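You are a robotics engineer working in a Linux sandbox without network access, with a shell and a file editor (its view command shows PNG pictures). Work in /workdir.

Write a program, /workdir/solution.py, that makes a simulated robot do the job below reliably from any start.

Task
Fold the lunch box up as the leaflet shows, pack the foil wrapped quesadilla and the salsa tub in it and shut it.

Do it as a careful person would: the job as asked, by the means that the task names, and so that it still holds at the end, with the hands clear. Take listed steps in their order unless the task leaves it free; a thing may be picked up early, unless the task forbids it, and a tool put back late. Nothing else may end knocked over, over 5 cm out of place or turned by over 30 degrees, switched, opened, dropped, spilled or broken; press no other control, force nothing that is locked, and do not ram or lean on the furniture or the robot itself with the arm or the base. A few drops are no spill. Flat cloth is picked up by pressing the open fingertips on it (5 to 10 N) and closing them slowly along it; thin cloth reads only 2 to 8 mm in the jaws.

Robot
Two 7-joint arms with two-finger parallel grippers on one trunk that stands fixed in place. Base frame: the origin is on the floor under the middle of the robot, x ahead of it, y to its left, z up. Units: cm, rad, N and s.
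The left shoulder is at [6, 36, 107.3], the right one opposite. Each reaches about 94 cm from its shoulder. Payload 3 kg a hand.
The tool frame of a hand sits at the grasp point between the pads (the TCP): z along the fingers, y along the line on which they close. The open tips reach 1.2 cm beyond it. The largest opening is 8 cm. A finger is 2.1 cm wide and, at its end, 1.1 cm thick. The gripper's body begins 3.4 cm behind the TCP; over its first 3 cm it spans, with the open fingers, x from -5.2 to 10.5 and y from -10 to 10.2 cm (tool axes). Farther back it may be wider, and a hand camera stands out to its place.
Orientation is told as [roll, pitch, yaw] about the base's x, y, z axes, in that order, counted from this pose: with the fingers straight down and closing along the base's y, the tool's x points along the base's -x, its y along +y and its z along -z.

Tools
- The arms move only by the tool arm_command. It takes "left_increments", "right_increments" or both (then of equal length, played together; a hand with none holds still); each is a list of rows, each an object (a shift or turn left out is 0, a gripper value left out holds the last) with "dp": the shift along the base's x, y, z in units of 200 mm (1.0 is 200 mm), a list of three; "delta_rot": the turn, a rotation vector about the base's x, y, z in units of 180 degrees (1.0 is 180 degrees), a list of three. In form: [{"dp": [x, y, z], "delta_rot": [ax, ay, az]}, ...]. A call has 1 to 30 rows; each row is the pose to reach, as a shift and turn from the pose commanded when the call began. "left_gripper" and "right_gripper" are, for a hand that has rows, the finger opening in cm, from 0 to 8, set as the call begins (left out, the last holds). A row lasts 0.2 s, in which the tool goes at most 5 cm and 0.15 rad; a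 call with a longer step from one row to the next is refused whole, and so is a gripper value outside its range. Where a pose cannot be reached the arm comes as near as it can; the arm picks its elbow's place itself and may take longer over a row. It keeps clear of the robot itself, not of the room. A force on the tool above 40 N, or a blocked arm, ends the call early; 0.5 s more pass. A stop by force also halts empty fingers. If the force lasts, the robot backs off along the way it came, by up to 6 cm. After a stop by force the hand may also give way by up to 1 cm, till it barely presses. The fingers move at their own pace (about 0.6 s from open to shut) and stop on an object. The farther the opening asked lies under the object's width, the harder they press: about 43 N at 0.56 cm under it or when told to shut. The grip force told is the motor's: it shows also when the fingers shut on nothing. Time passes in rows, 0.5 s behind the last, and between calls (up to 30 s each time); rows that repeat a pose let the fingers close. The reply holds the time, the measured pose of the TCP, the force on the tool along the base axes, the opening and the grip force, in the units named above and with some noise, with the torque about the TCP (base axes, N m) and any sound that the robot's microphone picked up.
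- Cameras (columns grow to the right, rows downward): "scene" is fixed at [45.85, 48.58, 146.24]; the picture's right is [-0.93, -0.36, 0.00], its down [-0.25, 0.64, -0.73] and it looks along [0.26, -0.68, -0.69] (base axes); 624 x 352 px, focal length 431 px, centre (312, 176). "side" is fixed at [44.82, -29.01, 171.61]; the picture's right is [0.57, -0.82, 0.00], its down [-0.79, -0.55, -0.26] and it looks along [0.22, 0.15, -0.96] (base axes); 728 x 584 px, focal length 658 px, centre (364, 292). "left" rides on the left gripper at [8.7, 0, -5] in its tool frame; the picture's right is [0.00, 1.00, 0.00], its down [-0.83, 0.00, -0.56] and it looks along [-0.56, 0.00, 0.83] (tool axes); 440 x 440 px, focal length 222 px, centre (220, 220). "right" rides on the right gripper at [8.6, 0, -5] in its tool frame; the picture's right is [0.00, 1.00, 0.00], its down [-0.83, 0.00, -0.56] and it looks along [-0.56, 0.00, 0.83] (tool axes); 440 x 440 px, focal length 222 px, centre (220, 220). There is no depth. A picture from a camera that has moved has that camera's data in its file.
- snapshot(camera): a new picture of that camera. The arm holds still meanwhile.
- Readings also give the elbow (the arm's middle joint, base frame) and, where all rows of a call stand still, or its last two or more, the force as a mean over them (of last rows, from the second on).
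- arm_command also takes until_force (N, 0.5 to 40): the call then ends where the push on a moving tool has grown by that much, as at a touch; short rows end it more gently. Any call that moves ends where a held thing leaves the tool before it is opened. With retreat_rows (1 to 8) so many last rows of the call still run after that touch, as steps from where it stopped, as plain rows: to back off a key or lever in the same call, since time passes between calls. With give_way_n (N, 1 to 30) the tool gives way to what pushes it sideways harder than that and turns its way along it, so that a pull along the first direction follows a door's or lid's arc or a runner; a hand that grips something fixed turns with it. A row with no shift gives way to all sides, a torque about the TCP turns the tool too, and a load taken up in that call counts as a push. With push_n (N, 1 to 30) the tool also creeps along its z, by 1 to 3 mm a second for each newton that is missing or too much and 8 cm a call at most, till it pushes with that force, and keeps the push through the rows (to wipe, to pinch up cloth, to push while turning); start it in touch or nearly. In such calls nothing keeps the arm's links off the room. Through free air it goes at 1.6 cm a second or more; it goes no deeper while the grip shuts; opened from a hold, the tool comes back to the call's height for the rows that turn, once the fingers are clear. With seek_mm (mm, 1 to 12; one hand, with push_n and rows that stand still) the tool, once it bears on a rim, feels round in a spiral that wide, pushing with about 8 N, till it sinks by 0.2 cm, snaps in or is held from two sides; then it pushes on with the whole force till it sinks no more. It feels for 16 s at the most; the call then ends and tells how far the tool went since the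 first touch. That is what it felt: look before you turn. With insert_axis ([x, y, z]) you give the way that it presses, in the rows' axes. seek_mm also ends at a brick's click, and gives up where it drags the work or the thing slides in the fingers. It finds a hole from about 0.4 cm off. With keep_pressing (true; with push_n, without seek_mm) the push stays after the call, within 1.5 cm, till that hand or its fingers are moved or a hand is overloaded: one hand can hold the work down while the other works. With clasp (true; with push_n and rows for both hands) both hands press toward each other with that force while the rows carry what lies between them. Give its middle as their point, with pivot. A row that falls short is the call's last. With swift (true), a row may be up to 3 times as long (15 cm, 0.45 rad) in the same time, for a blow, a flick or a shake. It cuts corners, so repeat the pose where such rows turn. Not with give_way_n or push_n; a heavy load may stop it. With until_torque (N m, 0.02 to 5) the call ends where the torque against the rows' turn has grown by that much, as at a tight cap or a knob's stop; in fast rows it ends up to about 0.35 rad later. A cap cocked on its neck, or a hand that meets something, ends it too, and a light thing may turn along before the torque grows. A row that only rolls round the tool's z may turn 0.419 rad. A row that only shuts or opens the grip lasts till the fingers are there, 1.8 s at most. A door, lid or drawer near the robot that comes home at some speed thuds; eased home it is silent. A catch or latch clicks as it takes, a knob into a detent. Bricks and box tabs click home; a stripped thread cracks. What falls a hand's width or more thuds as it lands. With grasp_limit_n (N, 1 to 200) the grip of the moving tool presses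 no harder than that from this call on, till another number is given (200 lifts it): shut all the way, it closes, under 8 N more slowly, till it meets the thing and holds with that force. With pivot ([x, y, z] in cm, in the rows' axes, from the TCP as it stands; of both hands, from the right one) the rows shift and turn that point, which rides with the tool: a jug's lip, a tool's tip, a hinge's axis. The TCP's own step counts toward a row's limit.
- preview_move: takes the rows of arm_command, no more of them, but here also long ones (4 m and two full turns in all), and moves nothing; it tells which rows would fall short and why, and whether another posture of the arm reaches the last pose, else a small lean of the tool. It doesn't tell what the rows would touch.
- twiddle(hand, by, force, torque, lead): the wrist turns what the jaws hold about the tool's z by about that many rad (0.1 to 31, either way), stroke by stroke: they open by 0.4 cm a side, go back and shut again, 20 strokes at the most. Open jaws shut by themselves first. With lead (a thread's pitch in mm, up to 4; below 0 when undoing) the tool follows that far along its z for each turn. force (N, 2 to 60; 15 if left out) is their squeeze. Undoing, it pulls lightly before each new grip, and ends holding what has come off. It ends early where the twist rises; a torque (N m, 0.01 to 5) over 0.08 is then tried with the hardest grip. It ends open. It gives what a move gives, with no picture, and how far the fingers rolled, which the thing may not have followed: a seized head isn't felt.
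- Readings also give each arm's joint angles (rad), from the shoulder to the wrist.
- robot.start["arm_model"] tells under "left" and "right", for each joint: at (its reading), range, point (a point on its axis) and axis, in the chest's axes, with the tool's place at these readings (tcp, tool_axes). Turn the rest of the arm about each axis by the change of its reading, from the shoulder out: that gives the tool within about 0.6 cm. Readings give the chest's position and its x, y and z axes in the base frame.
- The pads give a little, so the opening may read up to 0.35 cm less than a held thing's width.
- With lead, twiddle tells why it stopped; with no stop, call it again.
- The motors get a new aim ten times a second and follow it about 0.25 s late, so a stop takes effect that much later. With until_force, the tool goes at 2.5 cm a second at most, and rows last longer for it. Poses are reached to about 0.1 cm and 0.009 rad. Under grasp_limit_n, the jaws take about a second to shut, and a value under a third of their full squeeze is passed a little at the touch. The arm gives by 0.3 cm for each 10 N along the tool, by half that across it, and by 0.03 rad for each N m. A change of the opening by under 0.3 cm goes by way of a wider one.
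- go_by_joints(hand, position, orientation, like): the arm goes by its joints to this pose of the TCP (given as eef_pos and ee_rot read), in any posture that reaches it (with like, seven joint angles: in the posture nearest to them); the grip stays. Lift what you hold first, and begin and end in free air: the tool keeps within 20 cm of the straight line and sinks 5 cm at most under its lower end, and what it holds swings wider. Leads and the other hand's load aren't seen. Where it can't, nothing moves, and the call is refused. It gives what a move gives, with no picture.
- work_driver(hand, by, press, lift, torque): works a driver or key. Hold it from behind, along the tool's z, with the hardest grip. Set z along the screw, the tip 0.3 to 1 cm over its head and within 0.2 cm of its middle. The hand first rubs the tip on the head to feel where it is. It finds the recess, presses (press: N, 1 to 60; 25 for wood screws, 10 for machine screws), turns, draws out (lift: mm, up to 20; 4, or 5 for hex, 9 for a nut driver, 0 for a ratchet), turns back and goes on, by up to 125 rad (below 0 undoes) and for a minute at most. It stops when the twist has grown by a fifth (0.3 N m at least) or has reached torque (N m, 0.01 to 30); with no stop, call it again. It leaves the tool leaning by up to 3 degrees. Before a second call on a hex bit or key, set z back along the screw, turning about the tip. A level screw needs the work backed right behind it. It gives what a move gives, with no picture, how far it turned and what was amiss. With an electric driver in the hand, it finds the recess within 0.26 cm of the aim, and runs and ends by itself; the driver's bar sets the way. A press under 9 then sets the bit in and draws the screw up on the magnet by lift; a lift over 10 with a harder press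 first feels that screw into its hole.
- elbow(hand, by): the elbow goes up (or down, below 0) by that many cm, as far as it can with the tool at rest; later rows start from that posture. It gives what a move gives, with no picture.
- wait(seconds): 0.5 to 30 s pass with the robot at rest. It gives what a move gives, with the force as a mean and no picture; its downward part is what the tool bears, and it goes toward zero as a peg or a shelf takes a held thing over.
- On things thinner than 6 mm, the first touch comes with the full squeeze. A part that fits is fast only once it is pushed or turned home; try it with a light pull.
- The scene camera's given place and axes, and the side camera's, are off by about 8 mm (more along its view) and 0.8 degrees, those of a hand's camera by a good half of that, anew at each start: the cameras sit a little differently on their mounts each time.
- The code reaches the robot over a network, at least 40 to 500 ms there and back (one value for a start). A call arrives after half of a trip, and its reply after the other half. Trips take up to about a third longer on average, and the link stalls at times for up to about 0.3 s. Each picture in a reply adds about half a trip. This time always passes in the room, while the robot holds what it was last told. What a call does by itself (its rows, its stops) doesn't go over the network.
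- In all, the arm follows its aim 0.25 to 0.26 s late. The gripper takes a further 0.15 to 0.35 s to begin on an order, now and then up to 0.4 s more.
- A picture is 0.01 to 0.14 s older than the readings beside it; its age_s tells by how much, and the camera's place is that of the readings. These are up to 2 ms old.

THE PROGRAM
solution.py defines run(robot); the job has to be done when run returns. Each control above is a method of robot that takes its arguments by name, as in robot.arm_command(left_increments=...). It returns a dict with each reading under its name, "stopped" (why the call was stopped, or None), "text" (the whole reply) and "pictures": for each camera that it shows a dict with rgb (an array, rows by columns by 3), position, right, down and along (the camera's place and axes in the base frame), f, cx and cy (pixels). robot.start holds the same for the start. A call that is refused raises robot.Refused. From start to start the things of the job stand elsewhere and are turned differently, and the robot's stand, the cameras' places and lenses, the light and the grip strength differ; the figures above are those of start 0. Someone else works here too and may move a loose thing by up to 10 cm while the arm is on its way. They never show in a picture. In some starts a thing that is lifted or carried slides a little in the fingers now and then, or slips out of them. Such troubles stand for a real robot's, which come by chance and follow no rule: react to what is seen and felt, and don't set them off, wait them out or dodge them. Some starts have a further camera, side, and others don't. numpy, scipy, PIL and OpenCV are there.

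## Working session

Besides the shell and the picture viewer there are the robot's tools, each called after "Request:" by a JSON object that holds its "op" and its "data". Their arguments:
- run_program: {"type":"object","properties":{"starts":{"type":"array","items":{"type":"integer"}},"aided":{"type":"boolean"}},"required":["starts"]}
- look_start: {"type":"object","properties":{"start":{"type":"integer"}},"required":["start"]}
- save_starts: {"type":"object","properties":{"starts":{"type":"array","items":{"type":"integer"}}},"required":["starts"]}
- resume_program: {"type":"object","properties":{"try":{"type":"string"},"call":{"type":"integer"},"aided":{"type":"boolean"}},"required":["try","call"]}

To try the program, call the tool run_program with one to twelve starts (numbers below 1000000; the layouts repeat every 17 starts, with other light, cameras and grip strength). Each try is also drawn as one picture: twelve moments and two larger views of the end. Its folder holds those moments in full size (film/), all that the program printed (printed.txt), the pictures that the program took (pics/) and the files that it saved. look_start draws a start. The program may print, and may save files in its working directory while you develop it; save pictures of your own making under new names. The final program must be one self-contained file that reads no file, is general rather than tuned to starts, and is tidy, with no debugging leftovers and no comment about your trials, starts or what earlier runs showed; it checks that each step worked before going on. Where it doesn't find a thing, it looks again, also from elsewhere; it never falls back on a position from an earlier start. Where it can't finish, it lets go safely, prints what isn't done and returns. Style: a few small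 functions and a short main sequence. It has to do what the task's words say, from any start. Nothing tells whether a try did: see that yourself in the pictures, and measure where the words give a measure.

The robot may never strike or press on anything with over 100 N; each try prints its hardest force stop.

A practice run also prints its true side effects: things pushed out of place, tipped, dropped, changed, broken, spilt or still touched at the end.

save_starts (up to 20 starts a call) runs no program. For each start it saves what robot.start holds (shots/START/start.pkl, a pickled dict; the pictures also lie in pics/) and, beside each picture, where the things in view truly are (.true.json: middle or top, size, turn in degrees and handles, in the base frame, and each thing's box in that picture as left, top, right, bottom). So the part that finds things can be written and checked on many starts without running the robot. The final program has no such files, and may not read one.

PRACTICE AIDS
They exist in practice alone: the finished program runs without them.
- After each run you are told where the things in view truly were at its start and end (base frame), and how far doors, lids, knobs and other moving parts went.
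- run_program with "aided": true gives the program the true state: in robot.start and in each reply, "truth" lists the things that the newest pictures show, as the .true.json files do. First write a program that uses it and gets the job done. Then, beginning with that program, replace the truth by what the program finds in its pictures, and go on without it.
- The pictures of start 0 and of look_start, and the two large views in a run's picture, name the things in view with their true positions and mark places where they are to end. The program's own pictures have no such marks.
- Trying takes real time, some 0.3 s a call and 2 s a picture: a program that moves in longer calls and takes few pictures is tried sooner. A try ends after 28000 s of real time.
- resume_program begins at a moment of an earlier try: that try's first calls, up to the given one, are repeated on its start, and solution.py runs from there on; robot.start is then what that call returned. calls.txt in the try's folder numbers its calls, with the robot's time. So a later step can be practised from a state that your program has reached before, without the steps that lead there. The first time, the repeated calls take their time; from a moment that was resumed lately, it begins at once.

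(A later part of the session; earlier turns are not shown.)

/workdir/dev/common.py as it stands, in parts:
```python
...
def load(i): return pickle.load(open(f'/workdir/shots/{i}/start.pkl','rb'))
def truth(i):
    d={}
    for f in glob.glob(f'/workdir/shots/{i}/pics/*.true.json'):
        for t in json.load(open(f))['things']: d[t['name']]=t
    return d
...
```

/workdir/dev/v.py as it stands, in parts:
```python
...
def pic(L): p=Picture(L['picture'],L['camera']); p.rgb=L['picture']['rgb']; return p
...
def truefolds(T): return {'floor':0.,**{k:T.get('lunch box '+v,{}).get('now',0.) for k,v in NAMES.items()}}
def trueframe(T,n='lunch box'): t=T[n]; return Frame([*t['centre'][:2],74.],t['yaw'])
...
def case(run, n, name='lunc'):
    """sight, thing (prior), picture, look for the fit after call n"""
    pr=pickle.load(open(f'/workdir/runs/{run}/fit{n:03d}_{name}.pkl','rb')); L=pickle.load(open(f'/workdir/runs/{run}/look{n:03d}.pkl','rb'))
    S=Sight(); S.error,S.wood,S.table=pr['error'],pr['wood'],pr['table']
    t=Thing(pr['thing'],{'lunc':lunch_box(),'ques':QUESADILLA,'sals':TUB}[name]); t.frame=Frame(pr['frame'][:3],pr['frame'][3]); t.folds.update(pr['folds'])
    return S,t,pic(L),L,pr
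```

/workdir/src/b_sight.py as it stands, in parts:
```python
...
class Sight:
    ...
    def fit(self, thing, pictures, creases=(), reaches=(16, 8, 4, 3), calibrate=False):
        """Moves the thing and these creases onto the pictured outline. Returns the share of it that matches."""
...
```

View /tmp/o.png

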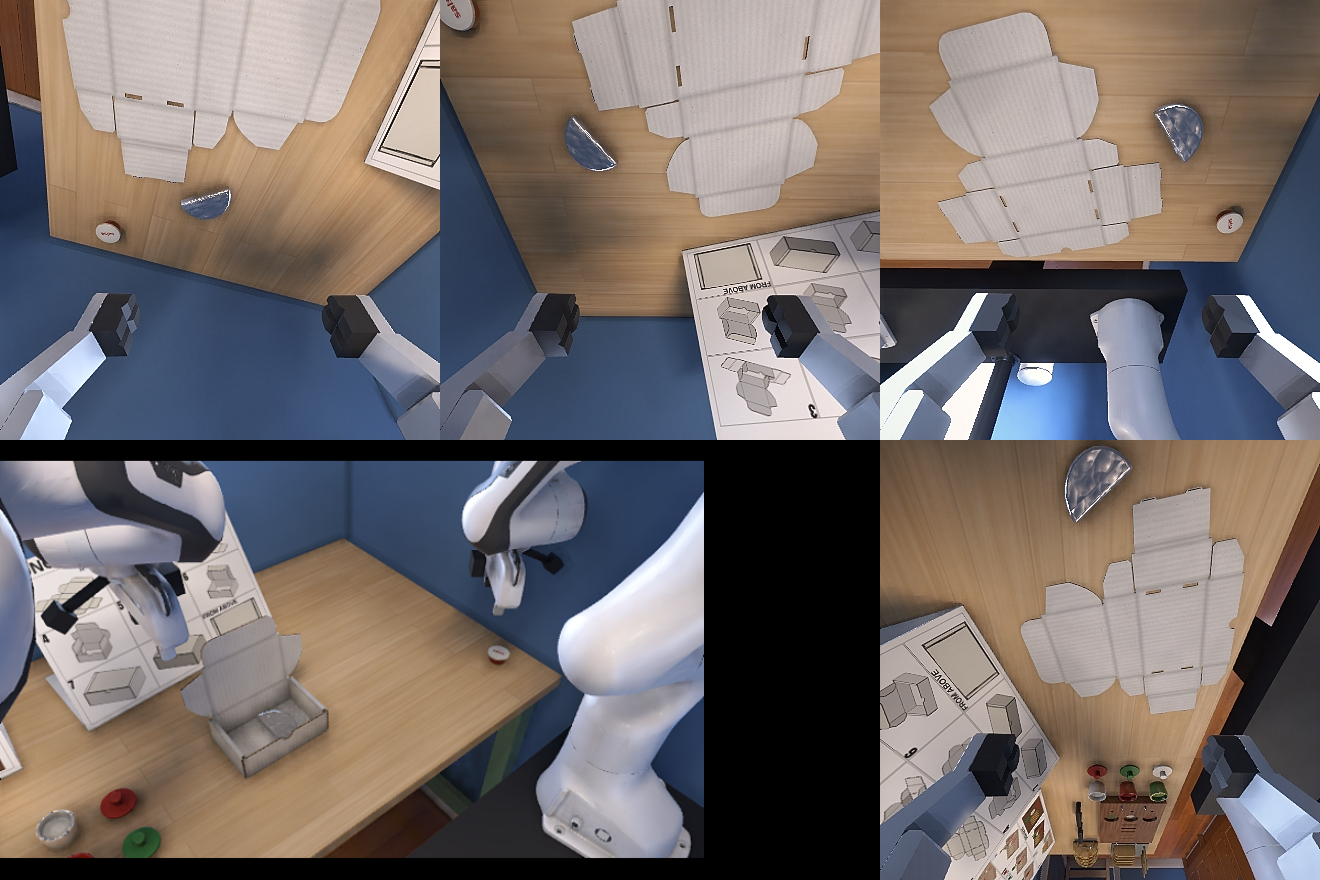

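```bash
cd /workdir; cat > /tmp/a.py <<'E'
import sys; sys.path.insert(0,'/workdir/dev'); import common
for st in range(17):
    T=common.truth(st); R={26.2:-53,21.2:-58,16.2:-63}.get(T.get('white lid',{}).get('centre',[0,0])[1],0)
    q,t,l=T['foil wrapped quesadilla'],T['salsa tub'],T.get('lunch box leaflet',{})
    print(st,R,'q',q['centre'][:2],q['yaw'],round(q['centre'][1]-R,1),'t',t['centre'][:2],round(t['centre'][1]-R,1),'leaflet',l.get('centre'),l.get('yaw'))
E
python3 /tmp/a.py
```

```text
0 -53 q [49.3, -31.8] 155.0 21.2 t [67.8, -35.3] 17.7 leaflet None None
1 0 q [65.5, -37.3] 148.0 -37.3 t [50.9, -36.2] -36.2 leaflet None None
2 0 q [38.5, -27.4] -10.0 -27.4 t [52.3, -42.9] -42.9 leaflet None None
3 0 q [47.5, -27.1] -76.0 -27.1 t [55.1, -38.1] -38.1 leaflet None None
4 0 q [69.6, -37.6] 62.0 -37.6 t [60.9, -30.7] -30.7 leaflet None None
5 -58 q [52.9, -38.5] -56.0 19.5 t [71.7, -26.1] 31.9 leaflet None None
6 0 q [42.5, -31.4] 116.0 -31.4 t [51.9, -25.3] -25.3 leaflet None None
7 0 q [51.6, -40.3] -141.0 -40.3 t [36.2, -51.5] -51.5 leaflet [75.2, -2.0, 87.3] -74.0
8 0 q [42.0, -39.7] 109.0 -39.7 t [47.0, -58.0] -58.0 leaflet None None
9 0 q [49.2, -40.2] -174.0 -40.2 t [39.8, -37.4] -37.4 leaflet [82.4, -6.4, 87.3] -85.0
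10 0 q [48.8, -44.0] -19.0 -44.0 t [38.9, -34.1] -34.1 leaflet None None
11 0 q [51.4, -39.3] -102.0 -39.3 t [49.0, -55.0] -55.0 leaflet None None
12 0 q [49.1, -41.9] 27.0 -41.9 t [51.5, -23.0] -23.0 leaflet [81.3, -2.9, 87.3] -76.0
13 0 q [51.9, -44.6] -39.0 -44.6 t [60.6, -43.4] -43.4 leaflet None None
14 0 q [40.9, -37.6] -6.0 -37.6 t [51.3, -33.1] -33.1 leaflet None None
15 -63 q [46.3, -39.7] 166.0 23.3 t [57.3, -42.5] 20.5 leaflet None None
16 0 q [43.6, -36.3] 92.0 -36.3 t [51.1, -50.4] -50.4 leaflet [78.6, -10.5, 87.3] -92.0
```

```bash
cd /workdir; cat > /tmp/a.py <<'E'
exec(open('/workdir/dev/v.py').read())
import os,itertools
def cases():
    for run in sorted(glob.glob('/workdir/runs/091*')):
        run=run.split('/')[-1]; log=open(f'/workdir/runs/{run}/log.txt').read().split('\n'); last=0; seen=0
        for l in log:
            m=re.match(r'\[(\d+)\]',l)
            if m: last=int(m[1])
            if 'FIT recover' in l and 'lunch' in l and seen<1:
                seen+=1; yield run,last,l
for run,n,l in cases():
    S,t,p,L,pr=case(run,n); Ls=[pickle.load(open(f'/workdir/runs/{run}/look{k:03d}.pkl','rb')) for k in range(n-10,n+1) if os.path.exists(f'/workdir/runs/{run}/look{k:03d}.pkl')]
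    P=[pic(x) for x in Ls]; T=truefolds(L['truth']); B=trueframe(L['truth'])
    print(run,n,len(P),l[:150]); print('   true',{k:round(v) for k,v in T.items() if abs(v)>4}); print('   prior',{k:round(v) for k,v in t.folds.items() if abs(v)>4})
    t0=time.time(); t.frame=B; t.folds=T; print('   true fit',S.fit(t,P,pr['creases']),time.time()-t0)
E
python3 /tmp/a.py
```

```text
091_start1 58 8    FIT recover:12 lunch box q=0.98 err [-0.08 -0.01 -0.02] -0.2 prior [0.   0.14]
   true {}
   prior {}
   true fit 0.9779099405267629 0.8519172668457031
091_start15 180 8    FIT recover:12 lunch box q=0.95 err [-0.02 -0.03 -0.01] 0.4 prior [0.1 0. ] front 58/55 back 21/21
   true {'front': 55, 'back': 21}
   prior {'front': 56, 'back': 21}
   true fit 0.9456342668863262 1.0695908069610596
091_start2 443 8    FIT recover:12 lunch box q=0.91 err [ 0.05  0.08 -0.02] 0.1 prior [0.01 0.2 ] back 82/84
   true {'front': 86, 'back': 84, 'tuck': 64, 'left side': 89, 'left rim': 86, 'left inner': 93, 'left front ear': 89, 'left back ear': 89, 'left wing': 103, 'right side': 90, 'right rim': 79, 'right inner': 100, 'right front ear': 89, 'right back ear': 89, 'right wing': 103}
   prior {'front': 88, 'back': 85, 'tuck': 110, 'left side': 90, 'left rim': 90, 'left inner': 90, 'left front ear': 90, 'left back ear': 90, 'left wing': 103, 'right side': 90, 'right rim': 90, 'right inner': 90, 'right front ear': 90, 'right back ear': 90, 'right wing': 103}
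   true fit 0.9287646528403968 1.0422883033752441
091_start4 134 8    FIT recover:12 lunch box q=0.40 err [ 0.04  0.04 -0.02] -0.4 prior [0.09 0.21]
   true {'front': 44, 'back': 19}
   prior {}
   true fit 0.9174468085106383 0.9159653186798096
091_start7 364 8    FIT recover:12 lunch box q=0.90 err [33.9  51.69 -0.01] 0.2 prior [33.8 51.6]
   true {'front': 87, 'back': 86, 'left side': 89, 'left rim': 92, 'left inner': 87, 'left front ear': 89, 'left back ear': 89, 'right side': 90, 'right rim': 78, 'right inner': 100, 'right front ear': 89, 'right back ear': 89}
   prior {'front': 88, 'back': 87, 'left side': 90, 'left rim': 90, 'left inner': 90, 'left front ear': 90, 'left back ear': 90, 'right side': 90, 'right rim': 90, 'right inner': 90, 'right front ear': 90, 'right back ear': 90}
   true fit 0.7905337361530715 1.0401360988616943
091_start9 326 8    FIT recover:12 lunch box q=0.27 err [64.42 23.29 -0.02] -3.1 prior [63.33 27.52] left front ear 74/74 right side 47/49 right front ear 84/83 right 
   true {'front': 57, 'back': 68, 'left front ear': 74, 'right side': 49, 'right rim': 38, 'right inner': 71, 'right front ear': 83, 'right back ear': 80}
   prior {'front': 95, 'back': 89, 'left front ear': 74, 'right side': 47, 'right front ear': 84, 'right back ear': 84}
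   true fit 0.0898876404494382 1.4638428688049316
```

```bash
cd /workdir; ls; wc -l src/*.py; cat src/a_core.py
```

```text
__pycache__
dev
lg.sh
mk.sh
mk2.sh
mkd.sh
pics
res.sh
runs
shots
solution.py
src
src_086
src_089
src_090
st.sh
start0
  245 src/a_core.py
  211 src/b_sight.py
   73 src/c_job.py
  664 src/d_steps.py
   98 src/probe.py
   18 src/x1.py
    9 src/x2.py
 1318 total
"""Folds the flat lunch box up, packs the quesadilla and the salsa tub in it and shuts it.

Lengths are in cm, angles in degrees. Places on the box are given as (u, v, w): from the middle of its floor
toward the working arm's own side, toward the lid, and up. So one routine serves either arm.
"""
import re
from contextlib import suppress

import cv2
import numpy as np
from scipy.optimize import least_squares
from scipy.spatial.transform import Rotation

X, Y, Z = np.eye(3)
DOWN = np.diag([-1., 1., -1.])


class Failed(Exception):
    """A step did not do what it should."""


def check(ok, problem):
    if not ok:
        raise Failed(problem)


# ---------------------------------------------------------------- geometry

def sind(a):
    return np.sin(np.radians(a))


def cosd(a):
    return np.cos(np.radians(a))


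def wrap(a):
    return (a + 180) % 360 - 180


def rot(axis, a):
    return Rotation.from_rotvec(np.radians(a) * axis).as_matrix()


def turn_between(start, end):
    return Rotation.from_matrix(end @ start.T).as_rotvec()


def hand(camera, lean=0., roll=0.):
    """Fingers down with the camera at this azimuth; lean tilts the wrist away from the camera, roll across it."""
    return rot(Z, camera + 180) @ rot(Y, lean) @ rot(X, roll) @ DOWN


def keyed(a, table):
    """The table's other columns, interpolated at a in its first."""
    first, *others = np.transpose(table)
    return [np.interp(a, first, column) for column in others]


class Frame:
    """A place and a turn on the table; with side -1 it is mirrored, for the left arm."""

    def __init__(self, origin, yaw, side=1):
        self.origin, self.yaw, self.side = np.array(origin, float), yaw, side
        self.axes = rot(Z, yaw) @ np.diag([side, 1, 1])

    def of(self, arm):
        return Frame(self.origin, self.yaw, arm.side)

    def point(self, local):
        return self.origin + np.asarray(local, float) @ self.axes.T

    def local(self, point):
        return (point - self.origin) @ self.axes

    def pose(self, local, turn, tool_point=(0, 0, 1.2)):
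        """The tool pose that puts a point of the tool, by default the middle of its tips, at this place."""
        turn = self.axes @ turn
        return self.point(local) - turn @ tool_point, turn @ np.diag([1, self.side, 1])

    def offset(self, pose, by):
        return pose[0] + self.axes @ by, pose[1]


# ---------------------------------------------------------------- arms

def rows_through(start, paths, step, turn):
    """Cuts the arms' paths into rows of poses that are at most step and turn apart."""
    rows = [start]
    for goals in zip(*paths):
        legs = [(p, R, q - p, turn_between(R, S)) for (p, R), (q, S) in zip(rows[-1], goals)]
        count = max(max(1, np.linalg.norm(d) / step, np.linalg.norm(r) / turn) for _, _, d, r in legs)
        for f in np.linspace(0, 1, int(np.ceil(count)) + 1)[1:]:
            rows.append([(p + f * d, Rotation.from_rotvec(f * r).as_matrix() @ R) for p, R, d, r in legs])
    return rows[1:]


class Rig:
    """The robot, its last reply and the clicks that it has heard."""

    def __init__(self, robot):
        self.robot, self.reply, self.clicks = robot, robot.start, 0
        self.left, self.right = self.arms = Arm(self, 'left', -1), Arm(self, 'right', 1)
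        self.left.other, self.right.other = self.right, self.left

    def call(self, control, **arguments):
        try:
            self.reply = {**self.reply, 'stopped': None, 'text': '', **getattr(self.robot, control)(**arguments)}
        except self.robot.Refused as refusal:
            raise Failed(f'the robot refused: {refusal}')
        self.clicks += ' '.join(re.findall('heard.*', self.reply['text'])).count('click')
        if self.reply['stopped']:
            for arm in self.arms:
                arm.aim = arm.pose
        return self.reply['stopped']

    def play(self, paths, step=4.5, turn=.14, **options):
        """Moves arms together along lists of poses. A thing leaving the fingers only interrupts the move."""
        rows = rows_through([arm.aim for arm in paths], paths.values(), step, turn)
        while rows:
            part = rows[:30]
            for arm, poses in zip(paths, zip(*part)):
                p, R = arm.aim
                options[arm.name + '_increments'] = [
                    dict(dp=((q - p) / 20).tolist(), delta_rot=(turn_between(R, S) / np.pi).tolist()) for q, S in poses]
                arm.aim = poses[-1]
            stopped = self.call('arm_command', **options)
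            check(not stopped or 'left the tool' in stopped, stopped)
            rows = rows[int(re.search(r'\d+', stopped)[0]) if stopped else 30:]
            if stopped:
                rows = rows_through([arm.aim for arm in paths], zip(*rows), step, turn)
        for arm in paths:
            miss = np.linalg.norm(arm.pose[0] - arm.aim[0])
            short = miss > 2 and 'push_n' not in options
            if short or 'push_n' in options or (miss > .4 and np.linalg.norm(arm.force) < 3):
                arm.find_aim()
            check(not short, f'the {arm.name} arm fell short')


class Arm:
    def __init__(self, rig, name, side):
        self.rig, self.name, self.side = rig, name, side
        self.aim = self.pose

    def reading(self, name):
        return np.array(self.rig.reply[f'{self.name}_{name}'], float)

    @property
    def pose(self):
        return self.reading('eef_pos'), Rotation.from_euler('xyz', self.reading('ee_rot')).as_matrix() @ DOWN

    @property
    def force(self):
        return self.reading('contact_force')

    @property
    def gap(self):
        return float(self.reading('finger_gap'))

    def find_aim(self):
        """The motors aim at the measured pose, less what the arm gives under its load."""
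        p, R = self.pose
        self.aim = p - R @ (self.force @ R * [.015, .015, .03]), R

    def move(self, *path, grip=None, **options):
        if grip is not None:
            options[self.name + '_gripper'] = grip
        self.rig.play({self: path}, **options)

    def stay(self, rows=2, **options):
        self.move(*[self.aim] * rows, **options)

    def shift(self, by, **options):
        self.move((self.aim[0] + by, self.aim[1]), **options)

    def reach(self, *path, **options):
        """Moves, then takes out the error that is left."""
        self.move(*path, **options)
        if np.linalg.norm(self.pose[0] - path[-1][0]) > .07:
            self.aim = self.pose
            self.move(path[-1])

    def feel(self, pose):
        """Goes slowly toward a pose. Tells whether it got there without meeting anything."""
        with suppress(Failed):
            self.move(pose, step=.35, until_force=5)
            return True

    def chain(self, angles):
        """The tool's place and axes, and the places of the joints, at these joint angles."""
        start = self.rig.robot.start
        model, place, turn, joints = start['arm_model'][self.name], np.array(start['chest position']), np.eye(3), []
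        for axis, point, a in zip(np.array(model['axis']), model['point'], angles - model['at']):
            joints.append(place + turn @ point)
            turn = turn @ rot(axis, np.degrees(a))
            place = joints[-1] - turn @ point
        return place + turn @ model['tcp'], turn @ np.transpose(model['tool_axes']), joints

    def posture(self, pose, elbow_out, twist):
        """Joint angles for a pose, with the elbow that far outside the upright plane through shoulder and tool.

        The forearm's twist is near the given one, or with None for the elbow just that.
        """
        (p, R), k = pose, -self.side
        low, high = np.transpose(self.rig.robot.start['arm_model'][self.name]['range'])
        shoulder = self.chain(low)[2][1]
        bearing = np.arctan2(p[1] - shoulder[1], p[0] - shoulder[0])
        roll = (k * (np.arctan2(R[1, 0], R[0, 0]) - bearing) + np.pi - 2.35) % (2 * np.pi) - 3.93
        usual = np.array([-k * bearing, .3, 0, 2.2, twist, .6, roll - twist])
        outward = k * np.array([-np.sin(bearing), np.cos(bearing), 0])

        def misfit(angles):
            place, axes, joints = self.chain(angles)
            swivel = angles[4] - usual[4] if elbow_out is None else .2 * ((joints[3] - shoulder) @ outward - elbow_out)
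            return np.r_[place - p, 20 * turn_between(R, axes), swivel, .05 * (angles - usual)]
        first = np.clip(usual, low + .1, high - .1)
        return least_squares(misfit, first, bounds=(low + .05, high - .05), xtol=1e-4, ftol=1e-4).x

    def fly(self, pose, via=0 * Z, grip=None, elbow_out=0., twist=0., rise=True):
        """Goes by the joints to a place off the pose, in a posture fit for the work there, and straight on to it."""
        over = pose[0] + via
        if rise and self.aim[0][2] < over[2] - .5:
            self.shift((over[2] - self.aim[0][2]) * Z)
        if grip is not None and abs(self.gap - grip) > .3:
            self.stay(grip=grip)
        stopped = self.rig.call('go_by_joints', hand=self.name, position=over.tolist(),
                                orientation=Rotation.from_matrix(pose[1] @ DOWN).as_euler('xyz').tolist(),
                                like=self.posture(pose, elbow_out, twist).tolist())
        self.aim = self.pose
        check(not stopped, stopped)
        if via.any():
            self.move(pose)

    def press(self, newtons):
        """From 5 mm above the card, presses on it with this force and none sideways."""
        self.shift(-(.5 + newtons / 50) * Z, step=.2)
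        for _ in range(3):
            error = self.force - newtons * Z
            if np.abs(error).max() < 2.2:
                break
            self.move(*[(self.aim[0] + np.clip(error / [50, 50, 32], -.4, .4), self.aim[1])] * 3)

    def let_go(self, back=6., gap=2.5):
        self.stay(grip=gap, grasp_limit_n=200)
        self.shift(-back * self.aim[1][:, 2])
```

```bash
cd /workdir; cat src/b_sight.py
```

```text
# ---------------------------------------------------------------- shapes

def mirrored(half):
    return half + [(-u, v) for u, v in half[::-1]]


def lunch_box():
    """Each panel's parent, a point and the direction of its crease, its outline in the flat blank and its faces."""
    panels = {
        'floor': (None, (0, 0), X, mirrored([(8.33, -5.27), (8.33, 5.27)])),
        'front': ('floor', (0, -5.27), -X, mirrored([(8, -10.25), (8, -5.27)])),
        'back': ('floor', (0, 5.27), X, mirrored([(8, 5.27), (8, 10.33)])),
        'lid': ('back', (0, 10.33), X, mirrored([(7.2, 10.33), (7.2, 20.5)])),
        'tuck': ('lid', (0, 20.5), X, mirrored([(6.7, 20.5), (6.7, 23.2), (6.1, 24.45), (4.8, 25)]))}
    ear = [(8, 5.55), (12.5, 5.55), (12.87, 5.95), (12.87, 8.55), (10.4, 10.05), (8, 10.2)]
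    for side, k in (('left ', -1), ('right ', 1)):
        for name, parent, crease, outline in (
                ('side', 'floor', 8.33, [(8.33, -5.4), (13.43, -5.4), (13.43, 5.4), (8.33, 5.4)]),
                ('rim', side + 'side', 13.43, [(13.43, -5.05), (14.11, -5.05), (14.11, 5.05), (13.43, 5.05)]),
                ('inner', side + 'rim', 14.11, [(14.11, -5.05), (19.15, -4.7), (19.15, 4.7), (14.11, 5.05)]),
                ('front ear', 'front', 8, [(u, -v) for u, v in ear]),
                ('back ear', 'back', 8, ear),
                ('wing', 'lid', 7.2, [(7.2, 10.55), (8.65, 10.95), (10.1, 12.65), (11.4, 15), (11.4, 18.55), (7.2, 19.9)])):
            panels[side + name] = (parent, (k * crease, 0), -k * Y, [(k * u, v) for u, v in outline])
    return {name: (*panel, (0, .3)) for name, panel in panels.items()}


def lying(outline, faces):
    return {'floor': (None, (0, 0), X, outline, faces)}


class Thing:
    """A thing of convex panels, where it is believed to be and how far each crease is folded."""

    def __init__(self, name, panels, frame=None):
        self.name, self.panels, self.frame = name, panels, frame
        self.folds, self.height = dict.fromkeys(panels, 0.), panels['floor'][-1][1]

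    def corners(self, frame, folds):
        """For each panel, the corners of its two faces."""
        placed, result = {None: (frame.origin, frame.axes)}, []
        for name, (parent, crease, axis, outline, faces) in self.panels.items():
            (p, R), turn, pivot = placed[parent], rot(axis, folds[name]), np.array([*crease, .15])
            p, R = placed[name] = p + R @ (pivot - turn @ pivot), R @ turn
            result.append(p + np.array([[(u, v, w) for u, v in outline] for w in faces]) @ R.T)
        return result


TUB = lying([(2.1 * cosd(a), 2.1 * sind(a)) for a in range(0, 360, 20)], (1.7, 2))
QUESADILLA = lying([(4.4 * cosd(a), 4.6 * sind(a) - 2.3) for a in range(0, 181, 20)], (1.3, 1.7))


# ---------------------------------------------------------------- sight

class Picture:
    """A hand camera's picture as warmth: 1 on the table's wood, 0 on white card or foil."""

    def __init__(self, data, camera, gap=0.):
        self.camera, self.gap, self.place, self.focal = camera, gap, np.array(data['position']), data['f']
        self.axes = np.array([data['right'], data['down'], data['along']])
        self.centre = np.array([data['cx'], data['cy']]) - .5
        red, _, blue = cv2.split(np.log(cv2.GaussianBlur(np.float32(data['rgb']), (0, 0), .7) + 6))
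        self.colour = red - blue

    def pixels(self, points, error):
        """Projects points; error is the camera's shift and small turn on its mount."""
        seen = (points - self.place) @ self.axes.T
        seen = seen + error[:3] + np.cross(np.radians(error[3:]), seen)
        return self.centre + self.focal * seen[..., :2] / np.maximum(seen[..., 2:], .1)

    def warmth(self, pixels, wood):
        """NaN outside the picture and where the hand's own fingers may be."""
        x, y = np.float32(np.moveaxis(pixels, -1, 0))
        colour = cv2.remap(self.colour, x, y, cv2.INTER_LINEAR)
        aside = abs(x - self.centre[0])
        lowest = self.centre[1] + self.focal * np.where(aside < .043 * self.gap * self.focal, .75, .3)
        inside = (aside < self.centre[0] - 1) & (y > 1) & (y < lowest)
        return np.where(inside, 1 + (colour - wood) / .4, np.nan)


def like_wood(warmth):
    return 1.5 - 2.5 * abs(warmth - 1)


class Sight:
    """Finds things by their outlines against the wood, and learns how the cameras sit on the hands."""

    CELL = .4

    def __init__(self):
        self.error = dict(left=np.zeros(6), right=np.zeros(6))
        self.wood, self.table = {}, 74.
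        self.xs, self.ys = np.arange(10, 100, self.CELL), np.arange(-80, 45, self.CELL)

    def learn_wood(self, pictures):
        for camera in self.error:
            colours = np.array([p.colour[:len(p.colour) * 2 // 3] for p in pictures if p.camera == camera])
            counts, bins = np.histogram(colours, 50, (.2, .7))
            peak = bins[np.convolve(counts, np.ones(9), 'same').argmax()]
            self.wood[camera] = np.median(colours[abs(colours - peak) < .1])

    def map(self, pictures, height, measure):
        """A measure of the warmth all over a level plane, averaged over the pictures with the nearest foremost."""
        grid = np.stack(np.broadcast_arrays(self.xs[:, None], self.ys, self.table + height), -1)
        warmth = np.array([p.warmth(p.pixels(grid, self.error[p.camera]), self.wood[p.camera]) for p in pictures])
        weights = np.isfinite(warmth) * [(np.linalg.norm(grid - p.place, axis=2) / 40) ** -6 for p in pictures]
        return np.float32(np.nansum(weights * measure(warmth).clip(0, 1), 0) / (weights.sum(0) + 1e-3))

    def table_sides(self, pictures):
        """The x of the table's front edge and the y of its right end."""
        bare = self.map(pictures, 0, like_wood)
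        rise = np.r_[-np.ones(5), np.ones(5)]
        front = np.correlate(bare[:, abs(self.ys) < 35].mean(1), rise, 'same')[self.xs < 55].argmax()
        right = np.correlate(bare[front:front + 75].mean(0), rise, 'same')[self.ys < -35].argmax()
        return self.xs[front] - self.CELL / 2, self.ys[right] - self.CELL / 2

    def search(self, thing, pictures, yaws, blocked=()):
        """The best match of the thing's footprint on the whole table, as score and frame."""
        pale = self.map(pictures, thing.height, lambda warmth: 1.5 - 2 * warmth)
        for outline in blocked:
            cv2.fillConvexPoly(pale, self.cells(outline), 0, shift=4)
        best, half = (-1, None), 70 if len(thing.panels) > 1 else 20
        for yaw in yaws:
            inside = np.zeros((2 * half + 1,) * 2, np.float32)
            for corners in thing.corners(Frame((0, 0, 0), yaw), thing.folds):
                if corners[..., 2].max() < 2.5:
                    cv2.fillConvexPoly(inside, self.cells(corners[0], -half * self.CELL), 1, shift=4)
            ring = cv2.dilate(inside, cv2.getStructuringElement(cv2.MORPH_ELLIPSE, (5, 5))) - inside
            score = cv2.filter2D(pale, -1, inside / inside.sum() - ring / ring.sum())
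            i, j = np.unravel_index(score.argmax(), score.shape)
            if score[i, j] > best[0]:
                best = score[i, j], Frame((self.xs[i], self.ys[j], self.table), yaw)
        return best

    def fills_outline(self, thing, picture):
        """Tells whether the top of a lying thing shows pale all over where it is believed to be."""
        top = thing.corners(thing.frame, thing.folds)[0][1]
        points = top.mean(0) + np.linspace(.4, .9, 6)[:, None, None] * (top - top.mean(0))
        warmth = picture.warmth(picture.pixels(points, self.error[picture.camera]), self.wood[picture.camera])
        return (warmth < .6).sum() > .85 * np.isfinite(warmth).sum()

    def cells(self, points, corner=None):
        return np.int32(16 * (points[:, :2] - (corner or (self.xs[0], self.ys[0])))[:, ::-1] / self.CELL)

    def edges(self, corners, picture, reach):
        """Pairs points on the expected outline with the nearest change from card to wood across it."""
        polygons = [picture.pixels(c, self.error[picture.camera]).clip(-3000, 3000) for c in corners]
        covered, samples, first = np.zeros(picture.colour.shape, np.uint8), [], 0
        for solid, polygon in zip(corners, polygons):
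            cv2.fillConvexPoly(covered, cv2.convexHull(np.int32(16 * polygon.reshape(-1, 2))), 1, shift=4)
            count = solid.shape[1]
            for a, b in zip(range(count), np.roll(range(count), -1)):
                along = polygon[1, b] - polygon[1, a]
                normal = np.array([along[1], -along[0]]) / (np.linalg.norm(along) + 1e-9)
                normal *= np.sign(normal @ (polygon[1, a] - polygon[1].mean(0)))
                face = first + count * int(normal @ (polygon[1, a] - polygon[0, a]) > 0)
                number = 1 + int(min(np.linalg.norm(solid[0, b] - solid[0, a]) / .6, np.linalg.norm(along) / 3))
                samples += [(face + a, face + b, (i + .5) / number, *normal) for i in range(number)]
            first += 2 * count
        samples = np.reshape(samples, (-1, 5))
        at, normals = picture.pixels(on_edges(corners, samples), self.error[picture.camera]), samples[:, 3:]
        offsets = np.arange(-reach - 2, reach + 2.1, .5)
        lines = np.float32(at[:, None] + normals[:, None] * offsets[:, None])
        profile = picture.warmth(lines, self.wood[picture.camera]).clip(-.4, 1.2)
        hidden = cv2.remap(covered, lines[..., 0], lines[..., 1], cv2.INTER_NEAREST)[:, abs(offsets - 3) < 1.1].any(1)
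        visible = ~hidden & np.isfinite(profile[:, abs(offsets) < 3]).all(1)
        rise = np.nan_to_num(np.diff(profile))
        step = cv2.filter2D(rise, -1, np.array([[.3, .7, 1, 1, 1, 1, 1, .7, .3]]), borderType=cv2.BORDER_CONSTANT)
        middles = offsets[1:] - .25
        peak = (step - .15 * abs(middles) / reach).argmax(1)
        weights = np.maximum(rise, 0) * (abs(middles - middles[peak, None]) < 2.1) + 1e-9
        found = visible & (step[np.arange(len(peak)), peak] > .28)
        targets = (at * normals).sum(1) + weights @ middles / weights.sum(1)
        return samples[found], targets[found], visible.sum()

    def fit(self, thing, pictures, creases=(), reaches=(16, 8, 4, 3), calibrate=False):
        """Moves the thing and these creases onto the pictured outline. Returns the share of it that matches."""
        frame, folds = thing.frame, thing.folds
        first = np.r_[frame.origin[:2], frame.yaw, [folds[c] for c in creases]]
        doubt = np.r_[3, 3, 10, [15] * len(creases)]
        if calibrate:
            first, doubt = np.r_[first, np.zeros(12)], np.r_[doubt, [.35] * 12]

        def place(x):
            if calibrate:
                self.error = dict(left=x[-12:-6], right=x[-6:])
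            thing.frame, thing.folds = Frame((*x[:2], self.table), x[2]), {**folds, **dict(zip(creases, x[3:]))}
            return thing.corners(thing.frame, thing.folds)

        def misfit(x):
            corners = place(x)
            errors = [(p.pixels(on_edges(corners, samples), self.error[p.camera]) * samples[:, 3:]).sum(1) - targets
                      for p, (samples, targets, _) in zip(pictures, pairs)]
            return np.concatenate(errors + [(x - first) / doubt])
        x = first
        for reach in reaches:
            corners = place(x)
            pairs = [self.edges(corners, p, reach) for p in pictures]
            x = least_squares(misfit, x, loss='cauchy', f_scale=reach / 4, x_scale=doubt, max_nfev=8).x
        slack = np.repeat([1 + .15 * p.focal / np.linalg.norm(p.place - frame.origin) for p in pictures],
                          [len(samples) for samples, _, _ in pairs])
        return (abs(misfit(x)[:-len(x)]) < slack).sum() / (6 + sum(visible for _, _, visible in pairs))


def on_edges(corners, samples):
    """The points that samples name by two corners and a fraction of the way between them."""
    points = np.vstack([c.reshape(-1, 3) for c in corners])
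    start, end = points[samples[:, :2].T.astype(int)]
    return start + samples[:, 2:3] * (end - start)
```

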